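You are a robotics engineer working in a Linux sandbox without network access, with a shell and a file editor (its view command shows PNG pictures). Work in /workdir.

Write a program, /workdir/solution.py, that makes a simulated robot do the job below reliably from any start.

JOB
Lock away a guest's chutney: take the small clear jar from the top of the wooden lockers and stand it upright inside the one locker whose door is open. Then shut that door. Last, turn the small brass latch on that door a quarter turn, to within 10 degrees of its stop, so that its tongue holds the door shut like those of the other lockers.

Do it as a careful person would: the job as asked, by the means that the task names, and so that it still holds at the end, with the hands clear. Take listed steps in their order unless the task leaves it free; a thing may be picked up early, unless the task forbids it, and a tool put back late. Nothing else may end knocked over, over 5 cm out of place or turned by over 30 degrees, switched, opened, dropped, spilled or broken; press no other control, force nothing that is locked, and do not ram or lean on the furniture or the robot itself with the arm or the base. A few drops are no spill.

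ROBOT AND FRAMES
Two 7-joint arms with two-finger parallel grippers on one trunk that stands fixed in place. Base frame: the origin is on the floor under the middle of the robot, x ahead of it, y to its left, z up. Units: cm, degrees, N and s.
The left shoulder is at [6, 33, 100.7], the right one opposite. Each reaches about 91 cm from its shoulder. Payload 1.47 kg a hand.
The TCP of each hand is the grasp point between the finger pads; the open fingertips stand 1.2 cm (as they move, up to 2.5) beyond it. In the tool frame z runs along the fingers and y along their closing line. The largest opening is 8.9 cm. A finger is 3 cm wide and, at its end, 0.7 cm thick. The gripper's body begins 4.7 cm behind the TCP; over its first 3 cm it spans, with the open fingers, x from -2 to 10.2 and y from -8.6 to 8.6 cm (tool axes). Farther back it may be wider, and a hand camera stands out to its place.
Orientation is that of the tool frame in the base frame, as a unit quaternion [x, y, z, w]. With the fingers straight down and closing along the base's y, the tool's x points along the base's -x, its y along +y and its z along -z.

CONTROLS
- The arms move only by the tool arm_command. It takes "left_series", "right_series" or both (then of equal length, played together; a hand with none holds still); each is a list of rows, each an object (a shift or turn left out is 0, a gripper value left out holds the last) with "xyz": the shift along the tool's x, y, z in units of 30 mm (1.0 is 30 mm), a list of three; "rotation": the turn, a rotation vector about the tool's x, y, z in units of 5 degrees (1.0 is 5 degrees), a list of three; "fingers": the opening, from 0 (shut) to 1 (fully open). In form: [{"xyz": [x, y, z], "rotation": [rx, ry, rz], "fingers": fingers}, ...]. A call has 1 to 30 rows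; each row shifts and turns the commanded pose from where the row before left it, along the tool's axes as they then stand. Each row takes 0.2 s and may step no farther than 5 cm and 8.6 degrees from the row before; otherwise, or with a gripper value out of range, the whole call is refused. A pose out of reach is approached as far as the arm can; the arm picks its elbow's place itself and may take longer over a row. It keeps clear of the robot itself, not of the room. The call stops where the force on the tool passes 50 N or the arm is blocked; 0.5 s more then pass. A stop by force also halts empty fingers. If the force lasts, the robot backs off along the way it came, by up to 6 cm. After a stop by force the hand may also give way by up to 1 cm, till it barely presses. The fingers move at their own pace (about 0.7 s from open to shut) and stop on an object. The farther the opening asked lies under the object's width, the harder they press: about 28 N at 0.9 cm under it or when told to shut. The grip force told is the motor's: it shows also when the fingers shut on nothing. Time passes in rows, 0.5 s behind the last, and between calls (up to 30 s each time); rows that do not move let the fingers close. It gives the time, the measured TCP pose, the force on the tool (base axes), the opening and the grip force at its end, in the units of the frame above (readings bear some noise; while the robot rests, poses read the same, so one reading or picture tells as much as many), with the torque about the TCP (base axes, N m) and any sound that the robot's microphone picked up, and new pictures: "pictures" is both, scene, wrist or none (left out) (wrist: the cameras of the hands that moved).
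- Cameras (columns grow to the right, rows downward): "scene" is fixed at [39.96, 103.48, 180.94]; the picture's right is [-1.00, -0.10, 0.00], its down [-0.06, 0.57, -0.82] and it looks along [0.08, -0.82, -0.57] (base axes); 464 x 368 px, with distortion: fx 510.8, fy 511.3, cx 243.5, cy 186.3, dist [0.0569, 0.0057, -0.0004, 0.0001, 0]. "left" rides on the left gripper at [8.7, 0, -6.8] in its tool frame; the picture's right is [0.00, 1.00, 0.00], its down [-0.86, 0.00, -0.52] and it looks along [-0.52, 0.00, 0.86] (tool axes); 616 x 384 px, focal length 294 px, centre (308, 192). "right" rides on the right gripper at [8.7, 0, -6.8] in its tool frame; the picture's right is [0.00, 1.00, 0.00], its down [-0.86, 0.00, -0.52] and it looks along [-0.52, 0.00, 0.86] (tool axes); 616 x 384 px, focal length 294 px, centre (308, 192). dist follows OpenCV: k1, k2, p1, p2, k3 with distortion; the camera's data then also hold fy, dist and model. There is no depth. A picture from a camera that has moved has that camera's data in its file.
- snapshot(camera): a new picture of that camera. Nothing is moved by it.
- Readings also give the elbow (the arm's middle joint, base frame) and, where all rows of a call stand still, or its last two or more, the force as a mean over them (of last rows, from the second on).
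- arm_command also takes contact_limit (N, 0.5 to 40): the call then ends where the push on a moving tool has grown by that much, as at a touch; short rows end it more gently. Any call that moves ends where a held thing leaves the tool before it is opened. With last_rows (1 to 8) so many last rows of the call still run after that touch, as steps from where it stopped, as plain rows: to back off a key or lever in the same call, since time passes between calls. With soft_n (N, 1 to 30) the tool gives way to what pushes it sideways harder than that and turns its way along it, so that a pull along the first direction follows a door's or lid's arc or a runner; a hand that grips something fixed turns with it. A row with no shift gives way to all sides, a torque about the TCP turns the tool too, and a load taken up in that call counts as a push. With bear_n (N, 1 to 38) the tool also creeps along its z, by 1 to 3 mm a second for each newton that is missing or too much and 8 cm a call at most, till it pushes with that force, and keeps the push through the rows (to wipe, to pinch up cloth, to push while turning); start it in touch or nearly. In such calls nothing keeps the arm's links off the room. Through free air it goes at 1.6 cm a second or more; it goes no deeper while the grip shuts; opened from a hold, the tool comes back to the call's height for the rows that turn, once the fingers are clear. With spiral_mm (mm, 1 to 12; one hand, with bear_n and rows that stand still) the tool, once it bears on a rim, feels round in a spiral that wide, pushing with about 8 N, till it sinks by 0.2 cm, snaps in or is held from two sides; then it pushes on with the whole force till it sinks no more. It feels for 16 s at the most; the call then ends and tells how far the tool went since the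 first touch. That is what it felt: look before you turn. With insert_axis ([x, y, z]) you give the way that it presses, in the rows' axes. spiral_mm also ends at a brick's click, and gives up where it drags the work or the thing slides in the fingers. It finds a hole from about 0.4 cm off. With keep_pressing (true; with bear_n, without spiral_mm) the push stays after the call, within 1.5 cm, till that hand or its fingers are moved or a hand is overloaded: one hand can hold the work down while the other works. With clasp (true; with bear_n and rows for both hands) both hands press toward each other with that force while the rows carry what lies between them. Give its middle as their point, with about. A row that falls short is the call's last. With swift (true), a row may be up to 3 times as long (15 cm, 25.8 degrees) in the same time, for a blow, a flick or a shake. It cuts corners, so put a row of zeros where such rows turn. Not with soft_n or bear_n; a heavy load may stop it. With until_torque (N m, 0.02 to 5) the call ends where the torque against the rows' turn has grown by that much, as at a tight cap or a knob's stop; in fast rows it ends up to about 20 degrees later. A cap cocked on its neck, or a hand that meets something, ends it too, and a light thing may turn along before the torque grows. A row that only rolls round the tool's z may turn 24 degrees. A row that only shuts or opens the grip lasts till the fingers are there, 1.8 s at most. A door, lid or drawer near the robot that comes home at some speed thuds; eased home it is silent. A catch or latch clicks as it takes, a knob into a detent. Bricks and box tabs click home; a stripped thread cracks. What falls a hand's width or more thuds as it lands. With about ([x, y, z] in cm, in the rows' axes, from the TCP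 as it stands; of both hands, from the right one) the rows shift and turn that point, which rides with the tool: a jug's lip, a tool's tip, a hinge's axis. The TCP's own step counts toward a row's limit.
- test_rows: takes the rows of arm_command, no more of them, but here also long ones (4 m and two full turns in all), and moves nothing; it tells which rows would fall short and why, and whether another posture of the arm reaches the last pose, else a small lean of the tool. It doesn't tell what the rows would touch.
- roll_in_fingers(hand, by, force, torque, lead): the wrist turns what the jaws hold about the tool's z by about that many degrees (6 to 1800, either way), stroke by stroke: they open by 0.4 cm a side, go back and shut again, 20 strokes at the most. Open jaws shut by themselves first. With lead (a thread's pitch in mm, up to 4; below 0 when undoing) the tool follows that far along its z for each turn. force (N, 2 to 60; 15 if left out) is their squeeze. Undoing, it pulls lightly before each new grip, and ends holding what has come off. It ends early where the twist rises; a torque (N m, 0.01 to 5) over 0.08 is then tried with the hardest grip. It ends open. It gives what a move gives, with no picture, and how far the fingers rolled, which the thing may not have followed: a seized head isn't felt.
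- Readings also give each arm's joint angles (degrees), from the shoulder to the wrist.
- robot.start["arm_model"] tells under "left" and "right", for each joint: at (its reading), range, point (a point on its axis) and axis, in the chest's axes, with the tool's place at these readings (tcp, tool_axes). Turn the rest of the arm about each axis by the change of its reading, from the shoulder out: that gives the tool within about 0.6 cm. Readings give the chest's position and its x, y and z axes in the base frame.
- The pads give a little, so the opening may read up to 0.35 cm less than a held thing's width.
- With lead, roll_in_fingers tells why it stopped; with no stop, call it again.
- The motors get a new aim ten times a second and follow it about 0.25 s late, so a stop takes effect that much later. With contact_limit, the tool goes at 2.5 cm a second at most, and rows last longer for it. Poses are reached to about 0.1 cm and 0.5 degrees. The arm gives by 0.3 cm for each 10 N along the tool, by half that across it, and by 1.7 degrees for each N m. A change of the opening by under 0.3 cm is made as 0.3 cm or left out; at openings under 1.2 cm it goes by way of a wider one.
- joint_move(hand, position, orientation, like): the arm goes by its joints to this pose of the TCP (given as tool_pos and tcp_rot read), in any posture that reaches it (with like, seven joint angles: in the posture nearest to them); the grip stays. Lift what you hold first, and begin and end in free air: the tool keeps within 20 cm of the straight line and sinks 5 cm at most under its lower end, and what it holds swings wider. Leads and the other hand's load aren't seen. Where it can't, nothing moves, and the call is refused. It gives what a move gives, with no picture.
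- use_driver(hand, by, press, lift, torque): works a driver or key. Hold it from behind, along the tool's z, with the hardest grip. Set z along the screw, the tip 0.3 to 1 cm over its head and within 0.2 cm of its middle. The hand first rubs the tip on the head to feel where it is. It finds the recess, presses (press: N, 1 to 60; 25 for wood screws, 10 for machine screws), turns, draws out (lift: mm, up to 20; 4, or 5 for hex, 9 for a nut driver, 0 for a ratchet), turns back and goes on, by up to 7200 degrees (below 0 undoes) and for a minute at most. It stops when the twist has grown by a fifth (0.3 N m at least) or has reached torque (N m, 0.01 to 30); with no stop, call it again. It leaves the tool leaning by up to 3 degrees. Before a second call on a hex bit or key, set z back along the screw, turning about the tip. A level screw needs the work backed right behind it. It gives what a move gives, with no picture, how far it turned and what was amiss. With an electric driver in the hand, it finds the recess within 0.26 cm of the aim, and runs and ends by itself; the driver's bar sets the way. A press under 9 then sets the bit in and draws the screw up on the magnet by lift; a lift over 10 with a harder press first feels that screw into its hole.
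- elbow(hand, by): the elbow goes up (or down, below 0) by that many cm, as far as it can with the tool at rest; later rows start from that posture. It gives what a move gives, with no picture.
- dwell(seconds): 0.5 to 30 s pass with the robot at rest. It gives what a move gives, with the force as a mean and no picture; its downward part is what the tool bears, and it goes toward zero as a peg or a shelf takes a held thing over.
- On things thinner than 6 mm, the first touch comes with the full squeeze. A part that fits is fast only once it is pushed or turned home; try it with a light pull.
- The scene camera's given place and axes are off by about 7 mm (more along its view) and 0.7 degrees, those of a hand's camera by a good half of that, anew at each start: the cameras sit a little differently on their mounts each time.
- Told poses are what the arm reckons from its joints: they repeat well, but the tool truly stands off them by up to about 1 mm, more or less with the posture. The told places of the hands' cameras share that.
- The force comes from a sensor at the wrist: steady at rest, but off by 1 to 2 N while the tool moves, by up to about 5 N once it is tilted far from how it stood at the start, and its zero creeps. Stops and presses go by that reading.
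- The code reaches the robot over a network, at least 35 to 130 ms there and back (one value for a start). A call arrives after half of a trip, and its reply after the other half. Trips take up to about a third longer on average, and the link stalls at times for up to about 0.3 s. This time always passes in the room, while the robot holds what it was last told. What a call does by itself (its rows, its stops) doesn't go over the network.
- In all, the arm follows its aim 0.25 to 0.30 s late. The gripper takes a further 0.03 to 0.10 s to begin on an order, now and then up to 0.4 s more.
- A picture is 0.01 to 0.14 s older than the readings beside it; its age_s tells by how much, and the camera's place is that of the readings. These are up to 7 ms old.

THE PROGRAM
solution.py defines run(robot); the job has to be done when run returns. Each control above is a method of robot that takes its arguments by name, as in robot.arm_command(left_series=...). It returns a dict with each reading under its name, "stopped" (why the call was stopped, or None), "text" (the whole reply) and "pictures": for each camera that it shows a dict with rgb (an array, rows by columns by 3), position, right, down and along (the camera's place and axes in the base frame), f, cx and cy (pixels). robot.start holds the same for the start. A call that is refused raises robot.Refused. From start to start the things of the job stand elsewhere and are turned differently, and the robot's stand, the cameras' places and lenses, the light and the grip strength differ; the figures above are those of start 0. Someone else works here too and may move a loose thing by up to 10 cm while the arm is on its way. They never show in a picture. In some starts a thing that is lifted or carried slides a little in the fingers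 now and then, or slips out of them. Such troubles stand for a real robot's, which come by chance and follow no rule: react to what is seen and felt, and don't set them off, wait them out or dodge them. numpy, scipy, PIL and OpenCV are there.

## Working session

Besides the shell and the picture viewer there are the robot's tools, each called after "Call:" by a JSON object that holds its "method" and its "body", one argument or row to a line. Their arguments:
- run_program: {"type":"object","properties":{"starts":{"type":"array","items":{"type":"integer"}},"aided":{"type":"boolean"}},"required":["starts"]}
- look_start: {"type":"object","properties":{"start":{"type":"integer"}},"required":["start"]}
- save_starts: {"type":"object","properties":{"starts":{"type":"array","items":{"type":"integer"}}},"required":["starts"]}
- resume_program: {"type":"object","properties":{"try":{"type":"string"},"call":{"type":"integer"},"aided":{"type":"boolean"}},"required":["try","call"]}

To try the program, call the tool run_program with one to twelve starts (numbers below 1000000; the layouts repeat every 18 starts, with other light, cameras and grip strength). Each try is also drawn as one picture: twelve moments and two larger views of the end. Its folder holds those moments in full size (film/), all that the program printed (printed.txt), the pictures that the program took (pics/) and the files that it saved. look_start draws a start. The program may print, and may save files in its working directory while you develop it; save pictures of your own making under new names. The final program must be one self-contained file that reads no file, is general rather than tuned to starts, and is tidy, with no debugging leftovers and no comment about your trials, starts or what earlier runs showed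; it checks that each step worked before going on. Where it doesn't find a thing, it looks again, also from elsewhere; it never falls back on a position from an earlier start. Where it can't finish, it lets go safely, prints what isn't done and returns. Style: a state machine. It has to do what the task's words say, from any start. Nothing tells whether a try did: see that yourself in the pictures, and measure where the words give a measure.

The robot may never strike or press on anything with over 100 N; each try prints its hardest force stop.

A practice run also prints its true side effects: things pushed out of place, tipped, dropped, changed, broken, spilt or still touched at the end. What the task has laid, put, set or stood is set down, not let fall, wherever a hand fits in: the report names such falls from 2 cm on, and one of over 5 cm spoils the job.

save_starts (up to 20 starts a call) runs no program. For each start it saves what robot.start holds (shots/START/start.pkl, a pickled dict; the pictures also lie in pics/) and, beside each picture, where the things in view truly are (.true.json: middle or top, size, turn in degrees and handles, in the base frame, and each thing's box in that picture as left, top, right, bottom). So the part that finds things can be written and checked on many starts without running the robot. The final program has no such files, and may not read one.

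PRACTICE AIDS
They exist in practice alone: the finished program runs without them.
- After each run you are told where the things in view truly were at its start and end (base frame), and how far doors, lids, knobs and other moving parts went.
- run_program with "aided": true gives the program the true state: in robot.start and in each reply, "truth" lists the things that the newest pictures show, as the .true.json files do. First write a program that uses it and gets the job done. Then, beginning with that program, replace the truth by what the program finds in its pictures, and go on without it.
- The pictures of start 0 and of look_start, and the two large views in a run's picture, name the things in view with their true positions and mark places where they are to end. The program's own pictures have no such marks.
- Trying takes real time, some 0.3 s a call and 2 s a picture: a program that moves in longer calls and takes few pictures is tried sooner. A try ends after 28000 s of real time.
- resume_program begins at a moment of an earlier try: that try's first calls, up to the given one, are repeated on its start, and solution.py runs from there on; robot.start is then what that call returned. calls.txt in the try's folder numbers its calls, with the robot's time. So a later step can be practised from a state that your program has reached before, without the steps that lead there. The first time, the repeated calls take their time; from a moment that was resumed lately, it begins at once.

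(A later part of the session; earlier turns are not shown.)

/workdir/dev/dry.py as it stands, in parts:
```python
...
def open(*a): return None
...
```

View /tmp/m3013.png

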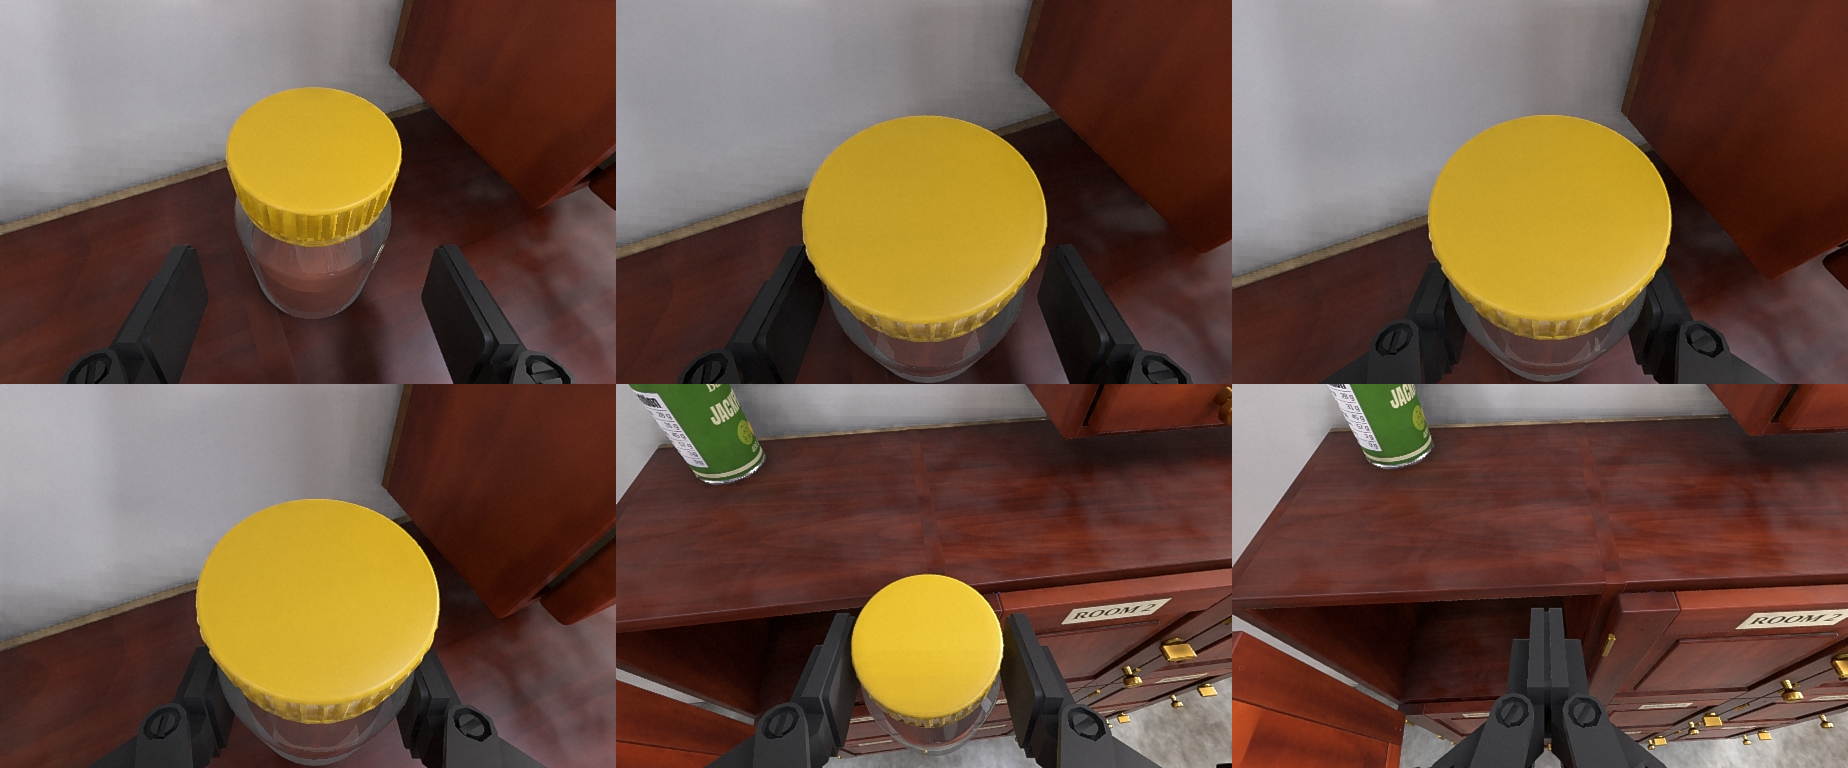

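```bash
cd /workdir; cat src/f_job.py
```

```text
class State(Enum):
    SURVEY = "find the lockers and their open door"
    SEEK = "find the jar"
    FETCH = "take the jar"
    CARRY = "carry the jar"
    SET_DOWN = "set the jar down"
    SHUT = "shut the door"
    LATCH = "turn the latch"
    CLEAR = "take the hands away"
    DONE = "stop"


class Job:
    """The state machine. Each state does one step, checks it, and names the next; a setback leads to an earlier one."""

    AFTER_SETBACK = {State.SURVEY: State.SURVEY, State.SEEK: State.SEEK, State.FETCH: State.SEEK,
                     State.CARRY: State.SEEK, State.SET_DOWN: State.SEEK, State.SHUT: State.SHUT,
                     State.LATCH: State.SHUT, State.CLEAR: State.CLEAR}
    # How often a state may be entered; the others are reached only by way of these.
    PATIENCE = {State.SURVEY: 5, State.SEEK: 16, State.FETCH: 10, State.SHUT: 7, State.CLEAR: 3}
    # The clearance asked for, and the margin round loose things. As a last resort a finger may graze the tin.
    FETCH_MARGINS = ((1.2, 0.3), (0.5, 0.3), (0.1, -1.5))

    def __init__(self, robot):
        self.body, self.rng = Body(robot), np.random.default_rng(0)
        self.views = [self.body.view(camera, robot.start["pictures"][camera]) for camera in CAMERAS]
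        self.mishaps = Setback, robot.Refused, ValueError, cv2.error
        self.lockers = self.jar = self.tin = None
        self.hand, self.space, self.choices = HANDS[0], None, None      # of the plan under way
        self.grip, self.legs = BY_WALL, []      # how the jar is held, and the legs still to go with it
        self.laden = False                      # whether the hand has the jar
        self.trail, self.sag = [], 0.0          # the poses that it has come through, and how far it has slid down
        self.to_do = ["the jar is not in the locker", "the door is not shut", "the latch is not turned"]

    def run(self):
        state, entries = State.SURVEY, Counter()
        while state is not State.DONE:
            entries[state] += 1
            if entries[state] > self.PATIENCE.get(state, np.inf):
                print(f"Giving up trying to {state.value}.")
                state = State.DONE if state is State.CLEAR else State.CLEAR
                continue
            try:
                state = getattr(self, state.name.lower())()
            except self.mishaps as mishap:
                print(f"Setback in trying to {state.value}: {mishap}.")
                state = self.AFTER_SETBACK[state] if self.space is None or self.let_go() else State.DONE
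        print("Not done: " + "; ".join(self.to_do) + "." if self.to_do else "Done: the jar is locked away.")

    # The states.

    def survey(self):
        """Guess and fit. With the lockers' place known, look for the open door anew and fit once more."""
        views, self.views = self.views or self.glance_around(), []
        lockers = fit_lockers(guess_lockers(views, self.rng), views, (24, 14, 8, 5, 3))
        lockers = fit_lockers(guess_door(lockers, views), views, (14, 8, 5, 3))
        whole, door = agreement(lockers, views)
        if whole < 0.5 or door < 0.45:
            self.body.mounts.update(told_mounts())
            raise Setback(f"only {whole:.0%} of their outline and {door:.0%} of the door's match the pictures")
        self.lockers, self.views = lockers, views
        DBG(f"Lockers at ({lockers.x:.1f}, {lockers.y:.1f}), turned {lockers.yaw:.1f}; door {lockers.bay + 1} is open by {lockers.swing:.0f}.")
        return State.SEEK

    def seek(self):
        inside = (12, self.lockers.middle, SHELF_Z + 6)
        looks = [((14, -20, 109), 0), ((14, -30, 109), -35), ((14, -20, 109), 35), ((8, -62, 109), 0),
                 (inside, 20), (inside, 0)]
        if self.jar is not None and self.jar[2] == SHELF_Z:
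            looks.reverse()
        views, self.views = self.views or self.look(), []
        seen = self.note_things(views)
        settled = seen and self.tin is not None
        for target, heading in looks:
            if not settled and self.take_up(look_task(target, heading), WIDEST):
                settled = seen = self.note_things(self.look()) or seen
        if not seen:
            print("The jar is seen upright neither on the lockers nor in the open one.")
            return State.CLEAR
        DBG(f"Jar upright at {self.jar[:2].round(1)} {'on the lockers' if self.jar[2] == TOP_Z else 'in the locker'}.")
        if self.jar[2] == TOP_Z or self.jar[0] < 8:
            return State.FETCH
        self.to_do = self.to_do[-2:]
        return State.SHUT

    def fetch(self):
        ways = [(stow_task, BY_WALL), (stow_task, BY_WALL_NARROWLY),
                (shift_task, BY_LID), (shift_task, BY_WALL_NARROWLY)]
        if self.jar[2] == SHELF_Z:
            ways = [(deepen_task, BY_WALL_NARROWLY), (deepen_task, BY_LID)]
        for (need, margin), (task, self.grip) in product(self.FETCH_MARGINS, ways):
            if self.take_up(task(self.grip, self.jar, self.things()), self.grip.opening, need, margin):
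                break
        else:
            raise Setback("no clear way to it was found")
        for step in range(APPROACH_STEPS + 1):
            was = self.jar
            if not self.note_things([self.body.view(self.hand)] if step else self.look()):
                raise Setback("it isn't seen where it was")
            if np.linalg.norm(self.jar - was) > (0.8 if step else 2.5):
                raise Setback(f"it is {np.linalg.norm(self.jar - was):.1f} cm from where it was")
            space = replace(self.space, things=self.things(margin))
            _, approach, lift, *rest = task(self.grip, self.jar, self.things()).legs(space, self.choices)
            if step < APPROACH_STEPS:
                self.check([replace(approach, poses=approach.poses[:, step:]), lift, *rest], need)
                self.go(approach.poses[0, step])
        self.body.grip(self.hand, 0)
        if abs(self.body.opening(self.hand) - self.grip.width) > 0.9:
            raise Setback(f"the fingers shut to {self.body.opening(self.hand):.1f} cm")
        self.legs = [replace(lift, space=rest[0].space), *rest]
        self.laden, self.trail, self.sag = True, [lift.poses[0, -1]], 0.0
        return State.CARRY

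    def carry(self):
        """Gently over the furniture, since a stop takes effect late; more briskly through the open."""
        while self.legs[0].space.jar is not None:
            poses = self.legs.pop(0).poses[0]
            step = np.where(np.r_[self.where()[0], poses[:-1, 0]] > 1, 1.5, 4.5)
            self.go(raised(poses, np.where(poses[:, 2] > TOP_Z, self.sag, max(0.0, self.sag - 1))), step)
            self.trail.extend(poses)
            foot, _ = self.see_hold()
            if self.sag > 1.5 and level_under(foot) == TOP_Z:
                raise Setback(f"it has slid down {self.sag:.1f} cm in the fingers")
        return State.SET_DOWN

    def set_down(self):
        self.lower()
        for leg in self.legs[1:]:
            self.go(raised(leg.poses[0], self.sag))
            self.views.append(self.body.view(self.hand))
        return State.SEEK

    def shut(self):
        if not any(self.take_up(shut_task(), 0.0, need) for need in (1.2, 0.5)):
            raise Setback("no clear way behind it was found")
        _, behind, arc, leave = shut_legs(self.space, self.choices)
        home = arc.poses[0, -1]
        try:
            self.go(np.vstack([behind.poses[0], arc.poses[0, arc.swings > 4]]), step=1.0)
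            touched = self.touch(home + [1.6, 0, 0, 0, 0, 0], DOOR_PRESS, step=0.15)
        finally:
            self.note_door()
        short = home[0] - self.where()[0]
        if not touched:
            raise Setback("it wasn't felt to meet its frame")
        if short > 1.3:
            raise Setback(f"it stopped {short:.1f} cm short of its frame")
        x, y, _ = self.lockers.to_base([-short, 0, 0])      # touch tells better than pictures where the front is
        self.lockers = replace(self.lockers, x=x, y=y, swing=0.0)
        DBG("   short", round(short, 2))
        self.go(leave.poses[0])
        self.to_do = self.to_do[-1:]
        return State.LATCH

    def latch(self):
        pivot = np.array([self.lockers.hinge[1] + LATCH_Y, LATCH_Z])
        if not any(self.take_up(latch_task(pivot), LATCH_OPENING, need) for need in (1.2, 0.5)):
            raise Setback("no clear way to it was found")
        pivot, turned = self.see_latch(pivot)
        self.go(along(self.latch_pose(pivot, turned), -3.0), step=1.0)
        pivot, turned = self.see_latch(pivot)
        if self.touch(self.latch_pose(pivot, turned), 6.0):
            raise Setback("the fingers met something on their way to its wing")
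        at_rest = self.body.feel(self.hand)
        self.body.grip(self.hand, 0)
        if not 0.3 < self.body.opening(self.hand) < 1.1:
            raise Setback(f"the fingers shut to {self.body.opening(self.hand):.1f} cm")
        self.twist(pivot, turned, at_rest)
        self.body.grip(self.hand, LATCH_OPENING)
        self.go(along(self.where(), -self.choices[0, 2]), step=1.0)
        _, turned = self.see_latch(pivot)
        if turned < 84:
            raise Setback(f"it is turned by {turned} degrees only")
        self.to_do = []
        return State.CLEAR

    def clear(self):
        if self.space is not None:
            self.back_off(self.hand)
            self.park(self.hand)
        return State.DONE

    # Looking.

    def look(self):
        return [self.body.view(camera) for camera in ("scene", self.hand)]

    def glance_around(self):
        """New pictures from all cameras, those of the hands from a little elsewhere."""
        for hand, side in zip(HANDS, (1, -1)):
            position, axes = self.body.pose(hand)
            inward = unit((self.body.arms[hand].point[0] - position) * [1, 1, 0])
            self.body.slide(hand, position + 3 * inward + 3 * UP, turn_z(15 * side) @ axes, contact_limit=6.0)
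        return [self.body.view(camera) for camera in CAMERAS]

    def note_things(self, views):
        """Note where the jar and the tin stand. Gives whether the jar was seen."""
        jar, tin = find_jar(self.lockers, views), find_tin(self.lockers, views)
        self.jar, self.tin = self.jar if jar is None else jar, self.tin if tin is None else tin
        return jar is not None

    def note_door(self):
        """The door has swung at least as far as the fingertips have pushed it."""
        x, y, _ = along(self.where(), 2.4)[:3] - self.lockers.hinge
        self.lockers = replace(self.lockers, swing=np.clip(np.degrees(np.arctan2(-x, -y)), 0, self.lockers.swing))

    def things(self, margin=0.3, with_jar=False):
        """The loose things as cylinders to keep clear of."""
        known = [(self.tin, TIN_RADIUS, TIN_HEIGHT), (self.jar if with_jar else None, JAR_RADIUS, JAR_HEIGHT)]
        return tuple((*place, radius + margin, height) for place, radius, height in known if place is not None)

    def see_hold(self):
        """Where the foot of the jar in the hand is, and whether its lid was seen. Notes how far it has slid down."""
        if not self.body.holds(self.hand, 4.0):
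            raise Setback("it is no longer in the hand")
        gripped = raised(along(self.where(), GRIP_DEPTH), -self.grip.height(self.choices[0, 1]))[:3]
        view = self.body.view(self.hand)
        sights = [fit_lid(view, self.lockers.to_base(gripped - UP * drop), 3.0) for drop in (self.sag, 2.0, 4.0, 6.0)]
        foot, fit = max(sights, key=lambda sight: sight[1])
        DBG("   hold", self.where()[:3], self.lockers.from_base(foot) - gripped, round(float(fit), 2), self.body.opening(self.hand))
        if fit < 0.5:
            return gripped - UP * self.sag, False
        self.sag = max(0.0, gripped[2] - foot[2])
        return self.lockers.from_base(foot), True

    def see_latch(self, pivot):
        sight = find_latch(self.lockers, self.body.view(self.hand), pivot)
        if sight is None:
            raise Setback("it isn't seen on the door")
        return sight

    # Handling.

    def where(self):
        return self.lockers.hand_pose(*self.body.pose(self.hand))

    def go(self, poses, step=2.0):
        self.body.move(self.hand, *self.lockers.tool_pose(poses), step)

    def touch(self, pose, force, step=0.25):
        """Creep toward a pose. Gives whether the hand met something."""
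        return bool(self.body.slide(self.hand, *self.lockers.tool_pose(pose), step, contact_limit=force))

    def lower(self):
        """Lower the held jar till it stands, and open the hand."""
        touched = False
        for _ in range(4):
            foot, seen = self.see_hold()
            level = level_under(foot)
            if level is None:
                break
            self.jar = np.array([*foot[:2], level])
            if touched and (foot[2] < level + 0.6 or not seen):
                self.body.grip(self.hand, self.grip.opening)
                self.laden = False
                return
            touched = self.touch(raised(self.where(), min(level - foot[2], 0) - 1.2), 3.0)
        raise Setback("it doesn't come to stand")

    def latch_pose(self, pivot, turned):
        tilt, flipped, _ = self.choices.T
        return latch_poses(pivot, [turned], tilt, flipped)[0, 0]

    def twist(self, pivot, turned, at_rest):
        """Turn the gripped latch in strides till it resists, giving way to sideways force.

        The door is kept lightly pressed home, or the tongue would catch on the edge of the frame.
        """
        wanted = at_rest - DOOR_PRESS * turn_z(self.lockers.yaw)[:, 0]
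        _, upright = self.lockers.tool_pose(self.latch_pose(pivot, 0))
        stalls = 0
        while turned < 100 and stalls < (4 if turned < 86 else 1):
            stride = 14 if turned < 75 and not stalls else 5
            before, _ = self.lockers.tool_pose(self.latch_pose(pivot, turned))
            after, axes = self.lockers.tool_pose(self.latch_pose(pivot, turned + stride))
            relief = axes @ (ARM_GIVE * ((self.body.feel(self.hand) - wanted) @ axes))
            position = self.body.pose(self.hand)[0] + relief + after - before
            if self.body.slide(self.hand, position, axes, step=stride / 12, until_torque=0.2):
                turned = np.degrees(Rotation.from_matrix(upright.T @ self.body.pose(self.hand)[1]).magnitude())
                stalls += 1
            else:
                turned += stride

    def put_back(self):
        """Retrace the way till the held jar is over the top or the shelf, and set it down there."""
        while self.trail and level_under(self.see_hold()[0]) is None:
            self.go(raised(np.array(self.trail[:-4:-1]), self.sag))
            del self.trail[-3:]
        self.lower()

    def let_go(self):
        """After a setback: put down what the hand holds, open it and draw it back. Gives whether that worked."""
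        for _ in range(4):
            try:
                if self.laden and self.body.holds(self.hand, 4.0):
                    self.put_back()
                self.laden, self.views = False, []
                if self.body.opening(self.hand) > 0.3:
                    self.body.grip(self.hand, self.body.opening(self.hand) + 2.0)
                self.note_things(self.look())
                self.back_off(self.hand, least=5.0)
                return True
            except self.mishaps as mishap:
                print(f"Setback in letting go: {mishap}.")
        return False

    # Getting about.

    def check(self, legs, need):
        """Rehearse legs from the posture that the arm really has."""
        gap, cost, _ = rehearse(self.body.arms[self.hand], self.body.joints(self.hand)[None], legs)
        if np.isinf(cost[0]) or gap[0] < min(0.2, need - 0.3):
            raise Setback("the way on isn't clear")

    def surroundings(self, hand):
        """The space for free moves of one arm, with the other as it stands."""
        return Space(self.lockers, self.things(with_jar=True), self.body.shape(other(hand)), self.body.opening(hand),
                     wary=True, berth=6.0)

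    def back_off(self, hand, least=0.0):
        """Draw a hand back by that much at least, and on into the open."""
        pose = self.lockers.hand_pose(*self.body.pose(hand))
        poses, _ = way_out(self.body.arms[hand], self.body.joints(hand), pose, self.surroundings(hand), self.rng, least)
        if len(poses) > 1:
            self.body.move(hand, *self.lockers.tool_pose(poses[1:]), step=1.5)

    def travel(self, hand, goal):
        """Bring an arm to a posture: by its joints through the open, then in straight lines. Gives whether it did."""
        arm, space = self.body.arms[hand], self.surroundings(hand)
        end = self.lockers.hand_pose(*(part[0] for part in arm.tool(goal[None])))
        poses, gate = way_out(arm, goal, end, space, self.rng)
        for berth in (space.berth, space.berth, space.berth / 2, 0.0):
            self.back_off(hand)
            way = route(arm, replace(space, berth=berth), self.body.joints(hand), gate, self.rng)
            DBG("   route", hand, berth, way and len(way), space.clearance(arm, np.array([self.body.joints(hand), gate, goal])))
            if way and self.body.travel(hand, way):
                if len(poses) > 1:
                    self.body.move(hand, *self.lockers.tool_pose(poses[-2::-1]))
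                return True
        return False

    def park(self, hand):
        rest = rest_posture(self.body.arms[hand], self.lockers, self.body.joints(hand))
        if np.abs(rest - self.body.joints(hand)).max() > 8 and not self.travel(hand, rest):
            raise Setback(f"no way to park the {hand} arm was found")

    def take_up(self, task, opening, need=1.2, margin=0.3):
        """Plan a task for either arm, park the other, and go to its first pose. Gives whether that could be done."""
        self.back_off(self.hand)
        plans = []
        for hand, arm in self.body.arms.items():
            idle = other(hand)
            rest = rest_posture(self.body.arms[idle], self.lockers, self.body.joints(idle))
            space = Space(self.lockers, self.things(margin), self.body.shape(idle, rest))
            plans += [(plan, space) for plan in search(arm, self.body.joints(hand), space, task, self.rng, need)[:9:4]]
        for plan, space in sorted(plans, key=lambda pair: pair[0].cost):
            DBG("   plan", plan.arm.hand, plan.choices, plan.q, round(plan.cost, 1), round(plan.clearance, 1))
            self.park(other(plan.arm.hand))
            self.hand, self.space, self.choices = plan.arm.hand, space, plan.choices[None]
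            self.set_fingers(min(opening, self.body.opening(self.hand)))
            if self.travel(self.hand, plan.q):
                self.set_fingers(opening)
                self.check(task.legs(space, self.choices), need)
                return True
        return False

    def set_fingers(self, opening):
        """Bring the empty fingers to an opening."""
        if abs(self.body.opening(self.hand) - opening) > 0.3:
            self.body.grip(self.hand, opening)
        if abs(self.body.opening(self.hand) - opening) > 0.8:
            raise Setback("something is in the fingers' way")


def run(robot):
    Job(robot).run()
```

Call:
{"method": "run_program", "body": {
  "starts": [3015,3016,3017,3018,3019,3020,3021,3022,3023]
}}

```text
start 3015: the program ran to its end; ended at 183 s after 119 calls; force stops 0; side effects: none; picture: runs/035_start3015/film.png
truly, at the start (base frame, cm): chutney jar middle [70.1, 21.3, 110.5], turned 159.0 degrees; room one locker top [71.8, 38.0, 73.6], turned 0.0 degrees; room one locker door middle [42.5, 50.7, 88.8], turned to 85.0 degrees (shut 0.0, open 95.0); room one locker latch middle [30.5, 50.3, 92.3], turned to 90.0 degrees (shut 0.0, open 90.0); jackfruit tin middle [64.5, 44.0, 111.1], turned 0.0 degrees; room three locker latch middle [57.6, -34.1, 92.6], turned to 0.0 degrees (shut 0.0, open 90.0); room six drawer middle [74.1, -20.9, 123.0], slid to 0.0 (shut 0.0, open 8.9); room four drawer middle [74.1, -20.9, 131.7], slid to 0.0 (shut 0.0, open 8.9)
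truly, at the end (base frame, cm): chutney jar middle [67.9, 38.1, 78.5], turned -164.0 degrees; room one locker top [71.8, 38.0, 73.6], turned 0.0 degrees; room one locker door middle [58.2, 38.2, 88.8], turned to -0.0 degrees (shut 0.0, open 95.0); room one locker latch middle [57.6, 25.9, 92.6], turned to 0.0 degrees (shut 0.0, open 90.0); room two drawer middle [74.1, -20.9, 140.4], slid to 0.0 (shut 0.0, open 8.9); room four drawer middle [74.1, -20.9, 131.7], slid to 0.0 (shut 0.0, open 8.9)
truly, parts that move: room one locker door turns from 0 (shut) to 95 (open) degrees: 85 at the start, -0 to 85 on the way, -0 at the end; room one locker latch turns from 0 (shut) to 90 (open) degrees: 90 at the start, -0 to 90 on the way, 0 at the end; room three locker latch turns from 0 (shut) to 90 (open) degrees: 0 at the start, 0 to 0 on the way, 0 at the end; room six drawer slides from 0 (shut) to 89 (open) mm: 0 at the start, 0 to 0 on the way, 0 at the end; room four drawer slides from 0 (shut) to 89 (open) mm: 0 at the start, 0 to 0 on the way, 0 at the end; room one drawer slides from 0 (shut) to 89 (open) mm: 0 at the start, 0 to 0 on the way, 0 at the end; room seven drawer slides from 0 (shut) to 89 (open) mm: 0 at the start, 0 to 0 on the way, 0 at the end; room two locker door turns from 0 (shut) to 95 (open) degrees: 0 at the start, 0 to 0 on the way, 0 at the end
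Done: the jar is locked away.

start 3016: the program ran to its end; ended at 182 s after 116 calls; force stops 0; side effects: none; picture: runs/035_start3016/film.png
truly, at the start (base frame, cm): chutney jar middle [77.2, -4.8, 110.5], turned -176.0 degrees; room one locker top [71.8, 3.0, 73.6], turned 0.0 degrees; room one locker door middle [42.5, 15.7, 88.8], turned to 85.0 degrees (shut 0.0, open 95.0); room one locker latch middle [30.5, 15.3, 92.3], turned to 90.0 degrees (shut 0.0, open 90.0); jackfruit tin middle [71.8, 11.6, 111.1], turned 0.0 degrees; room two locker door middle [58.2, -26.8, 88.8], turned to 0.0 degrees (shut 0.0, open 95.0); room three drawer middle [74.1, -35.7, 131.7], slid to 0.0 (shut 0.0, open 8.9)
truly, at the end (base frame, cm): room one locker door middle [58.2, 3.2, 88.8], turned to 0.0 degrees (shut 0.0, open 95.0); room one locker latch middle [57.6, -9.1, 92.6], turned to 0.0 degrees (shut 0.0, open 90.0)
truly, parts that move: room one locker door turns from 0 (shut) to 95 (open) degrees: 85 at the start, -0 to 85 on the way, 0 at the end; room one locker latch turns from 0 (shut) to 90 (open) degrees: 90 at the start, -0 to 90 on the way, 0 at the end; room two locker door turns from 0 (shut) to 95 (open) degrees: 0 at the start, 0 to 0 on the way, 0 at the end; room three drawer slides from 0 (shut) to 89 (open) mm: 0 at the start, 0 to 0 on the way, 0 at the end; room seven drawer slides from 0 (shut) to 89 (open) mm: 0 at the start, 0 to 0 on the way, 0 at the end; room one drawer slides from 0 (shut) to 89 (open) mm: 0 at the start, 0 to 0 on the way, 0 at the end; room two locker latch turns from 0 (shut) to 90 (open) degrees: 0 at the start, 0 to 0 on the way, 0 at the end; room five drawer slides from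 0 (shut) to 89 (open) mm: 0 at the start, 0 to 0 on the way, 0 at the end
Done: the jar is locked away.

start 3017: the program ran to its end; ended at 184 s after 119 calls; force stops 0; side effects: none; picture: runs/035_start3017/film.png
truly, at the start (base frame, cm): chutney jar middle [54.6, -29.5, 110.5], turned -4.0 degrees; room one locker top [74.1, -20.3, 73.6], turned -45.0 degrees; room one locker door middle [62.4, 9.4, 88.8], turned to 85.0 degrees (shut 0.0, open 95.0); room one locker latch middle [53.6, 17.5, 92.3], turned to 90.0 degrees (shut 0.0, open 90.0); room six drawer middle [34.1, -63.6, 123.0], slid to 0.0 (shut 0.0, open 8.9); room four drawer middle [34.1, -63.6, 131.7], slid to 0.0 (shut 0.0, open 8.9); room eight drawer middle [34.1, -63.6, 114.3], slid to 0.0 (shut 0.0, open 8.9); room eight key middle [36.1, -65.6, 113.4], turned -135.0 degrees; room two drawer middle [34.1, -63.6, 140.4], slid to 0.0 (shut 0.0, open 8.9); room five drawer middle [48.4, -49.3, 123.0], slid to 0.0 (shut 0.0, open 8.9); room three drawer middle [48.4, -49.3, 131.7], slid to 0.0 (shut 0.0, open 8.9); room seven drawer middle [48.4, -49.3, 114.3], slid to 0.0 (shut 0.0, open 8.9); room one drawer middle [48.4, -49.3, 140.4], slid to 0.0 (shut 0.0, open 8.9); room seven key middle [50.4, -51.3, 113.4], turned -135.0 degrees; room three locker latch middle [13.1, -61.3, 92.6], turned to 0.0 degrees (shut 0.0, open 90.0); room three locker door middle [22.2, -53.0, 88.8], turned to 0.0 degrees (shut 0.0, open 95.0)
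truly, at the end (base frame, cm): room one locker top [74.1, -20.3, 73.6], turned -45.0 degrees; room one locker door middle [64.6, -10.6, 88.8], turned to 0.0 degrees (shut 0.0, open 95.0); room one locker latch middle [55.5, -18.8, 92.6], turned to -0.0 degrees (shut 0.0, open 90.0); room four drawer middle [34.1, -63.6, 131.7], slid to 0.0 (shut 0.0, open 8.9); room two drawer middle [34.1, -63.6, 140.4], slid to 0.0 (shut 0.0, open 8.9); room six drawer middle [34.1, -63.6, 123.0], slid to 0.0 (shut 0.0, open 8.9); room three drawer middle [48.4, -49.3, 131.7], slid to 0.0 (shut 0.0, open 8.9); room one drawer middle [48.4, -49.3, 140.4], slid to 0.0 (shut 0.0, open 8.9); room five drawer middle [48.4, -49.3, 123.0], slid to 0.0 (shut 0.0, open 8.9); room eight drawer middle [34.1, -63.6, 114.3], slid to 0.0 (shut 0.0, open 8.9); room seven drawer middle [48.4, -49.3, 114.3], slid to 0.0 (shut 0.0, open 8.9); room two locker latch middle [34.3, -40.0, 92.6], turned to 0.0 degrees (shut 0.0, open 90.0)
truly, parts that move: room one locker door turns from 0 (shut) to 95 (open) degrees: 85 at the start, -0 to 85 on the way, 0 at the end; room one locker latch turns from 0 (shut) to 90 (open) degrees: 90 at the start, -0 to 90 on the way, -0 at the end; room six drawer slides from 0 (shut) to 89 (open) mm: 0 at the start, 0 to 0 on the way, 0 at the end; room four drawer slides from 0 (shut) to 89 (open) mm: 0 at the start, 0 to 0 on the way, 0 at the end; room eight drawer slides from 0 (shut) to 89 (open) mm: 0 at the start, 0 to 0 on the way, 0 at the end; room two drawer slides from 0 (shut) to 89 (open) mm: 0 at the start, 0 to 0 on the way, 0 at the end; room five drawer slides from 0 (shut) to 89 (open) mm: 0 at the start, 0 to 0 on the way, 0 at the end; room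 three drawer slides from 0 (shut) to 89 (open) mm: 0 at the start, 0 to 0 on the way, 0 at the end
Done: the jar is locked away.

start 3018: the program ran to its end; ended at 206 s after 138 calls; force stops 0; side effects: none; picture: runs/035_start3018/film.png
truly, at the start (base frame, cm): chutney jar middle [19.8, -78.6, 110.5], turned 71.0 degrees; room one locker door middle [50.7, -42.5, 88.8], turned to 85.0 degrees (shut 0.0, open 95.0); room one locker latch middle [50.3, -30.5, 92.3], turned to 90.0 degrees (shut 0.0, open 90.0); room five drawer middle [-0.7, -74.1, 123.0], slid to 0.0 (shut 0.0, open 8.9); room three drawer middle [-0.7, -74.1, 131.7], slid to 0.0 (shut 0.0, open 8.9); jackfruit tin middle [30.4, -71.8, 111.1], turned -90.0 degrees; room seven drawer middle [-0.7, -74.1, 114.3], slid to 0.0 (shut 0.0, open 8.9); room one drawer middle [-0.7, -74.1, 140.4], slid to 0.0 (shut 0.0, open 8.9); room two locker door middle [8.2, -58.2, 88.8], turned to 0.0 degrees (shut 0.0, open 95.0); room two locker latch middle [-4.1, -57.6, 92.6], turned to 0.0 degrees (shut 0.0, open 90.0); room six drawer middle [-20.9, -74.1, 123.0], slid to 0.0 (shut 0.0, open 8.9); room four drawer middle [-20.9, -74.1, 131.7], slid to 0.0 (shut 0.0, open 8.9); room eight drawer middle [-20.9, -74.1, 114.3], slid to 0.0 (shut 0.0, open 8.9); room two drawer middle [-20.9, -74.1, 140.4], slid to 0.0 (shut 0.0, open 8.9)
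truly, at the end (base frame, cm): room one locker door middle [38.2, -58.2, 88.8], turned to 0.0 degrees (shut 0.0, open 95.0); room one locker latch middle [25.9, -57.6, 92.6], turned to -0.0 degrees (shut 0.0, open 90.0)
truly, parts that move: room one locker door turns from 0 (shut) to 95 (open) degrees: 85 at the start, -0 to 85 on the way, 0 at the end; room one locker latch turns from 0 (shut) to 90 (open) degrees: 90 at the start, 0 to 90 on the way, -0 at the end; room five drawer slides from 0 (shut) to 89 (open) mm: 0 at the start, 0 to 0 on the way, 0 at the end; room three drawer slides from 0 (shut) to 89 (open) mm: 0 at the start, 0 to 0 on the way, 0 at the end; room seven drawer slides from 0 (shut) to 89 (open) mm: 0 at the start, 0 to 0 on the way, 0 at the end; room one drawer slides from 0 (shut) to 89 (open) mm: 0 at the start, 0 to 0 on the way, 0 at the end; room two locker door turns from 0 (shut) to 95 (open) degrees: 0 at the start, 0 to 0 on the way, 0 at the end; room two locker latch turns from 0 (shut) to 90 (open) degrees: 0 at the start, 0 to 0 on the way, 0 at the end
Done: the jar is locked away.

start 3019: the program ran to its end; ended at 182 s after 109 calls; force stops 0; side effects: none; picture: runs/035_start3019/film.png
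truly, at the start (base frame, cm): chutney jar middle [71.6, -8.7, 110.5], turned -166.0 degrees; room one locker top [71.8, 3.0, 73.6], turned 0.0 degrees; room one locker door middle [42.5, 15.7, 88.8], turned to 85.0 degrees (shut 0.0, open 95.0); room one locker latch middle [30.5, 15.3, 92.3], turned to 90.0 degrees (shut 0.0, open 90.0)
truly, at the end (base frame, cm): room one locker door middle [58.2, 3.2, 88.8], turned to 0.0 degrees (shut 0.0, open 95.0); room one locker latch middle [57.6, -9.1, 92.6], turned to 0.0 degrees (shut 0.0, open 90.0)
truly, parts that move: room one locker door turns from 0 (shut) to 95 (open) degrees: 85 at the start, -0 to 85 on the way, 0 at the end; room one locker latch turns from 0 (shut) to 90 (open) degrees: 90 at the start, 0 to 90 on the way, 0 at the end; room five drawer slides from 0 (shut) to 89 (open) mm: 0 at the start, 0 to 0 on the way, 0 at the end; room three drawer slides from 0 (shut) to 89 (open) mm: 0 at the start, 0 to 0 on the way, 0 at the end; room seven drawer slides from 0 (shut) to 89 (open) mm: 0 at the start, 0 to 0 on the way, 0 at the end; room one drawer slides from 0 (shut) to 89 (open) mm: 0 at the start, 0 to 0 on the way, 0 at the end; room two locker door turns from 0 (shut) to 95 (open) degrees: 0 at the start, 0 to 0 on the way, 0 at the end; room two locker latch turns from 0 (shut) to 90 (open) degrees: 0 at the start, 0 to 0 on the way, 0 at the end
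Done: the jar is locked away.

start 3020: the program ran to its end; ended at 222 s after 128 calls; force stops 0; side effects: none; picture: runs/035_start3020/film.png
truly, at the start (base frame, cm): chutney jar middle [63.4, -16.6, 110.5], turned 72.0 degrees; room one locker top [71.8, 3.0, 73.6], turned 0.0 degrees; room one locker door middle [42.5, 15.7, 88.8], turned to 85.0 degrees (shut 0.0, open 95.0); room one locker latch middle [30.5, 15.3, 92.3], turned to 90.0 degrees (shut 0.0, open 90.0)
truly, at the end (base frame, cm): room one locker door middle [58.2, 3.2, 88.8], turned to 0.0 degrees (shut 0.0, open 95.0); room one locker latch middle [57.6, -9.1, 92.6], turned to 0.0 degrees (shut 0.0, open 90.0)
truly, parts that move: room one locker door turns from 0 (shut) to 95 (open) degrees: 85 at the start, -0 to 85 on the way, 0 at the end; room one locker latch turns from 0 (shut) to 90 (open) degrees: 90 at the start, -0 to 90 on the way, 0 at the end; room two locker latch turns from 0 (shut) to 90 (open) degrees: 0 at the start, 0 to 0 on the way, 0 at the end; room five drawer slides from 0 (shut) to 89 (open) mm: 0 at the start, 0 to 0 on the way, 0 at the end; room six drawer slides from 0 (shut) to 89 (open) mm: 0 at the start, 0 to 0 on the way, 0 at the end; room three drawer slides from 0 (shut) to 89 (open) mm: 0 at the start, 0 to 0 on the way, 0 at the end; room seven drawer slides from 0 (shut) to 89 (open) mm: 0 at the start, 0 to 0 on the way, 0 at the end; room four drawer slides from 0 (shut) to 89 (open) mm: 0 at the start, 0 to 0 on the way, 0 at the end
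Setback in trying to take the jar: the way on isn't clear.
Done: the jar is locked away.

start 3021: the program ran to its end; ended at 167 s after 111 calls; force stops 0; side effects: none; picture: runs/035_start3021/film.png
truly, at the start (base frame, cm): chutney jar middle [69.6, 21.5, 110.5], turned 92.0 degrees; room one locker top [66.8, 43.0, 73.6], turned 0.0 degrees; room one locker door middle [37.5, 55.7, 88.8], turned to 85.0 degrees (shut 0.0, open 95.0); room one locker latch middle [25.5, 55.3, 92.3], turned to 90.0 degrees (shut 0.0, open 90.0); room three locker latch middle [52.6, -29.1, 92.6], turned to 0.0 degrees (shut 0.0, open 90.0); room six drawer middle [69.1, -15.9, 123.0], slid to 0.0 (shut 0.0, open 8.9); room eight drawer middle [69.1, -15.9, 114.3], slid to 0.0 (shut 0.0, open 8.9); room two drawer middle [69.1, -15.9, 140.4], slid to 0.0 (shut 0.0, open 8.9)
truly, at the end (base frame, cm): chutney jar middle [64.2, 44.4, 78.5], turned 152.0 degrees; room one locker top [66.8, 43.0, 73.6], turned 0.0 degrees; room one locker door middle [53.2, 43.2, 88.8], turned to -0.0 degrees (shut 0.0, open 95.0); room one locker latch middle [52.6, 30.9, 92.6], turned to 0.0 degrees (shut 0.0, open 90.0); room two drawer middle [69.1, -15.9, 140.4], slid to 0.0 (shut 0.0, open 8.9); room four drawer middle [69.1, -15.9, 131.7], slid to 0.0 (shut 0.0, open 8.9); room six drawer middle [69.1, -15.9, 123.0], slid to 0.0 (shut 0.0, open 8.9)
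truly, parts that move: room one locker door turns from 0 (shut) to 95 (open) degrees: 85 at the start, -0 to 85 on the way, -0 at the end; room one locker latch turns from 0 (shut) to 90 (open) degrees: 90 at the start, -0 to 90 on the way, 0 at the end; room three locker latch turns from 0 (shut) to 90 (open) degrees: 0 at the start, 0 to 0 on the way, 0 at the end; room six drawer slides from 0 (shut) to 89 (open) mm: 0 at the start, 0 to 0 on the way, 0 at the end; room eight drawer slides from 0 (shut) to 89 (open) mm: 0 at the start, 0 to 0 on the way, 0 at the end; room two drawer slides from 0 (shut) to 89 (open) mm: 0 at the start, 0 to 0 on the way, 0 at the end; room three drawer slides from 0 (shut) to 89 (open) mm: 0 at the start, 0 to 0 on the way, 0 at the end; room five drawer slides from 0 (shut) to 89 (open) mm: 0 at the start, 0 to 0 on the way, 0 at the end
Done: the jar is locked away.

start 3022: the program ran to its end; ended at 170 s after 112 calls; force stops 0; side effects: none; picture: runs/035_start3022/film.png
truly, at the start (base frame, cm): chutney jar middle [74.0, -0.2, 110.5], turned 152.0 degrees; room one locker top [71.8, 3.0, 73.6], turned 0.0 degrees; room one locker door middle [42.5, 15.7, 88.8], turned to 85.0 degrees (shut 0.0, open 95.0); room one locker latch middle [30.5, 15.3, 92.3], turned to 90.0 degrees (shut 0.0, open 90.0); jackfruit tin middle [68.5, 9.0, 111.1], turned 0.0 degrees
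truly, at the end (base frame, cm): room one locker door middle [58.2, 3.2, 88.8], turned to 0.0 degrees (shut 0.0, open 95.0); room one locker latch middle [57.6, -9.1, 92.6], turned to -0.0 degrees (shut 0.0, open 90.0)
truly, parts that move: room one locker door turns from 0 (shut) to 95 (open) degrees: 85 at the start, -0 to 85 on the way, 0 at the end; room one locker latch turns from 0 (shut) to 90 (open) degrees: 90 at the start, -0 to 90 on the way, -0 at the end; room three drawer slides from 0 (shut) to 89 (open) mm: 0 at the start, 0 to 0 on the way, 0 at the end; room five drawer slides from 0 (shut) to 89 (open) mm: 0 at the start, 0 to 0 on the way, 0 at the end; room one drawer slides from 0 (shut) to 89 (open) mm: 0 at the start, 0 to 0 on the way, 0 at the end; room seven drawer slides from 0 (shut) to 89 (open) mm: 0 at the start, 0 to 0 on the way, 0 at the end; room two locker door turns from 0 (shut) to 95 (open) degrees: 0 at the start, 0 to 0 on the way, 0 at the end; room two locker latch turns from 0 (shut) to 90 (open) degrees: 0 at the start, 0 to 0 on the way, 0 at the end
Done: the jar is locked away.

start 3023: the program ran to its end; ended at 213 s after 143 calls; force stops 0; side effects: none; picture: runs/035_start3023/film.png
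truly, at the start (base frame, cm): chutney jar middle [81.2, 10.8, 110.5], turned 124.0 degrees; room one locker top [71.8, 3.0, 73.6], turned 0.0 degrees; room one locker door middle [42.5, 15.7, 88.8], turned to 85.0 degrees (shut 0.0, open 95.0); room one locker latch middle [30.5, 15.3, 92.3], turned to 90.0 degrees (shut 0.0, open 90.0); jackfruit tin middle [71.8, 15.4, 111.1], turned 0.0 degrees
truly, at the end (base frame, cm): room one locker door middle [58.2, 3.2, 88.8], turned to 0.0 degrees (shut 0.0, open 95.0); room one locker latch middle [57.6, -9.1, 92.6], turned to 0.0 degrees (shut 0.0, open 90.0)
truly, parts that move: room one locker door turns from 0 (shut) to 95 (open) degrees: 85 at the start, -0 to 85 on the way, 0 at the end; room one locker latch turns from 0 (shut) to 90 (open) degrees: 90 at the start, -0 to 90 on the way, 0 at the end; room three drawer slides from 0 (shut) to 89 (open) mm: 0 at the start, 0 to 0 on the way, 0 at the end; room five drawer slides from 0 (shut) to 89 (open) mm: 0 at the start, 0 to 0 on the way, 0 at the end; room seven drawer slides from 0 (shut) to 89 (open) mm: 0 at the start, 0 to 0 on the way, 0 at the end; room six drawer slides from 0 (shut) to 89 (open) mm: 0 at the start, 0 to 0 on the way, 0 at the end; room two locker door turns from 0 (shut) to 95 (open) degrees: 0 at the start, 0 to 0 on the way, 0 at the end; room two locker latch turns from 0 (shut) to 90 (open) degrees: 0 at the start, 0 to 0 on the way, 0 at the end
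Done: the jar is locked away.
```

```bash
cd /workdir; cat > /tmp/insid.py <<'E'
import glob,json,os,sys
import numpy as np
from PIL import Image, ImageDraw
runs=sorted(glob.glob('runs/034_start*')+glob.glob('runs/035_start*'))
runs=[r for r in runs if not r.endswith('3013')]
W=Image.new('RGB',(462*4,288*5))
for i,r in enumerate(runs):
    fs=sorted(f for f in glob.glob(r+'/pics/*.png') if 'scene' not in f and '/000_' not in f)
    best=None
    for f in fs:
        d=json.load(open(f[:-4]+'.json'))
        a=np.array(Image.open(f).convert('RGB')).astype(int)
        y=((a[...,0]>90)&(a[...,1]>0.68*a[...,0])&(a[...,2]<0.4*a[...,1])).sum()
        if d['position'][2]<108 and y>700 and y<12000 : 
            # jar seen with open hand, camera low
            best=best or []
            best.append((f,y))
    # the last before the door is shut: take the last of the first unbroken run
    pick=best[0]
    for b in best[1:]:
        if int(os.path.basename(b[0])[:3])-int(os.path.basename(pick[0])[:3])<8: pick=b
    im=Image.open(pick[0]).resize((462,288))
    ImageDraw.Draw(im).text((5,5),r[-4:]+' '+os.path.basename(pick[0]),fill=(0,255,0))
    W.paste(im,(462*(i%4),288*(i//4)))
W.save('/tmp/inside.png')
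E
python3 /tmp/insid.py; for r in runs/034_start* runs/035_start*; do echo "== $r"; cat $r/printed.txt; echo; done
```

```text
== runs/034_start3006
Setback in trying to carry the jar: it has slid down 3.6 cm in the fingers.
Setback in trying to carry the jar: it has slid down 3.2 cm in the fingers.
Done: the jar is locked away.

== runs/034_start3007
Setback in trying to take the jar: it is 6.6 cm from where it was.
Done: the jar is locked away.

== runs/034_start3008
Done: the jar is locked away.

== runs/034_start3009
Setback in trying to take the jar: it is 7.2 cm from where it was.
Done: the jar is locked away.

== runs/034_start3010
Done: the jar is locked away.

== runs/034_start3011
Done: the jar is locked away.

== runs/034_start3012
Done: the jar is locked away.

== runs/034_start3013
Setback in trying to carry the jar: the right hand was stopped in row 3 (right hand): the held thing left the tool; the commanded pose is now the measured one.
The jar is seen upright neither on the lockers nor in the open one.
Not done: the jar is not in the locker; the door is not shut; the latch is not turned.

== runs/034_start3014
Done: the jar is locked away.

== runs/035_start3015
Done: the jar is locked away.

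== runs/035_start3016
Done: the jar is locked away.

== runs/035_start3017
Done: the jar is locked away.

== runs/035_start3018
Done: the jar is locked away.

== runs/035_start3019
Done: the jar is locked away.

== runs/035_start3020
Setback in trying to take the jar: the way on isn't clear.
Done: the jar is locked away.

== runs/035_start3021
Done: the jar is locked away.

== runs/035_start3022
Done: the jar is locked away.

== runs/035_start3023
Done: the jar is locked away.
```

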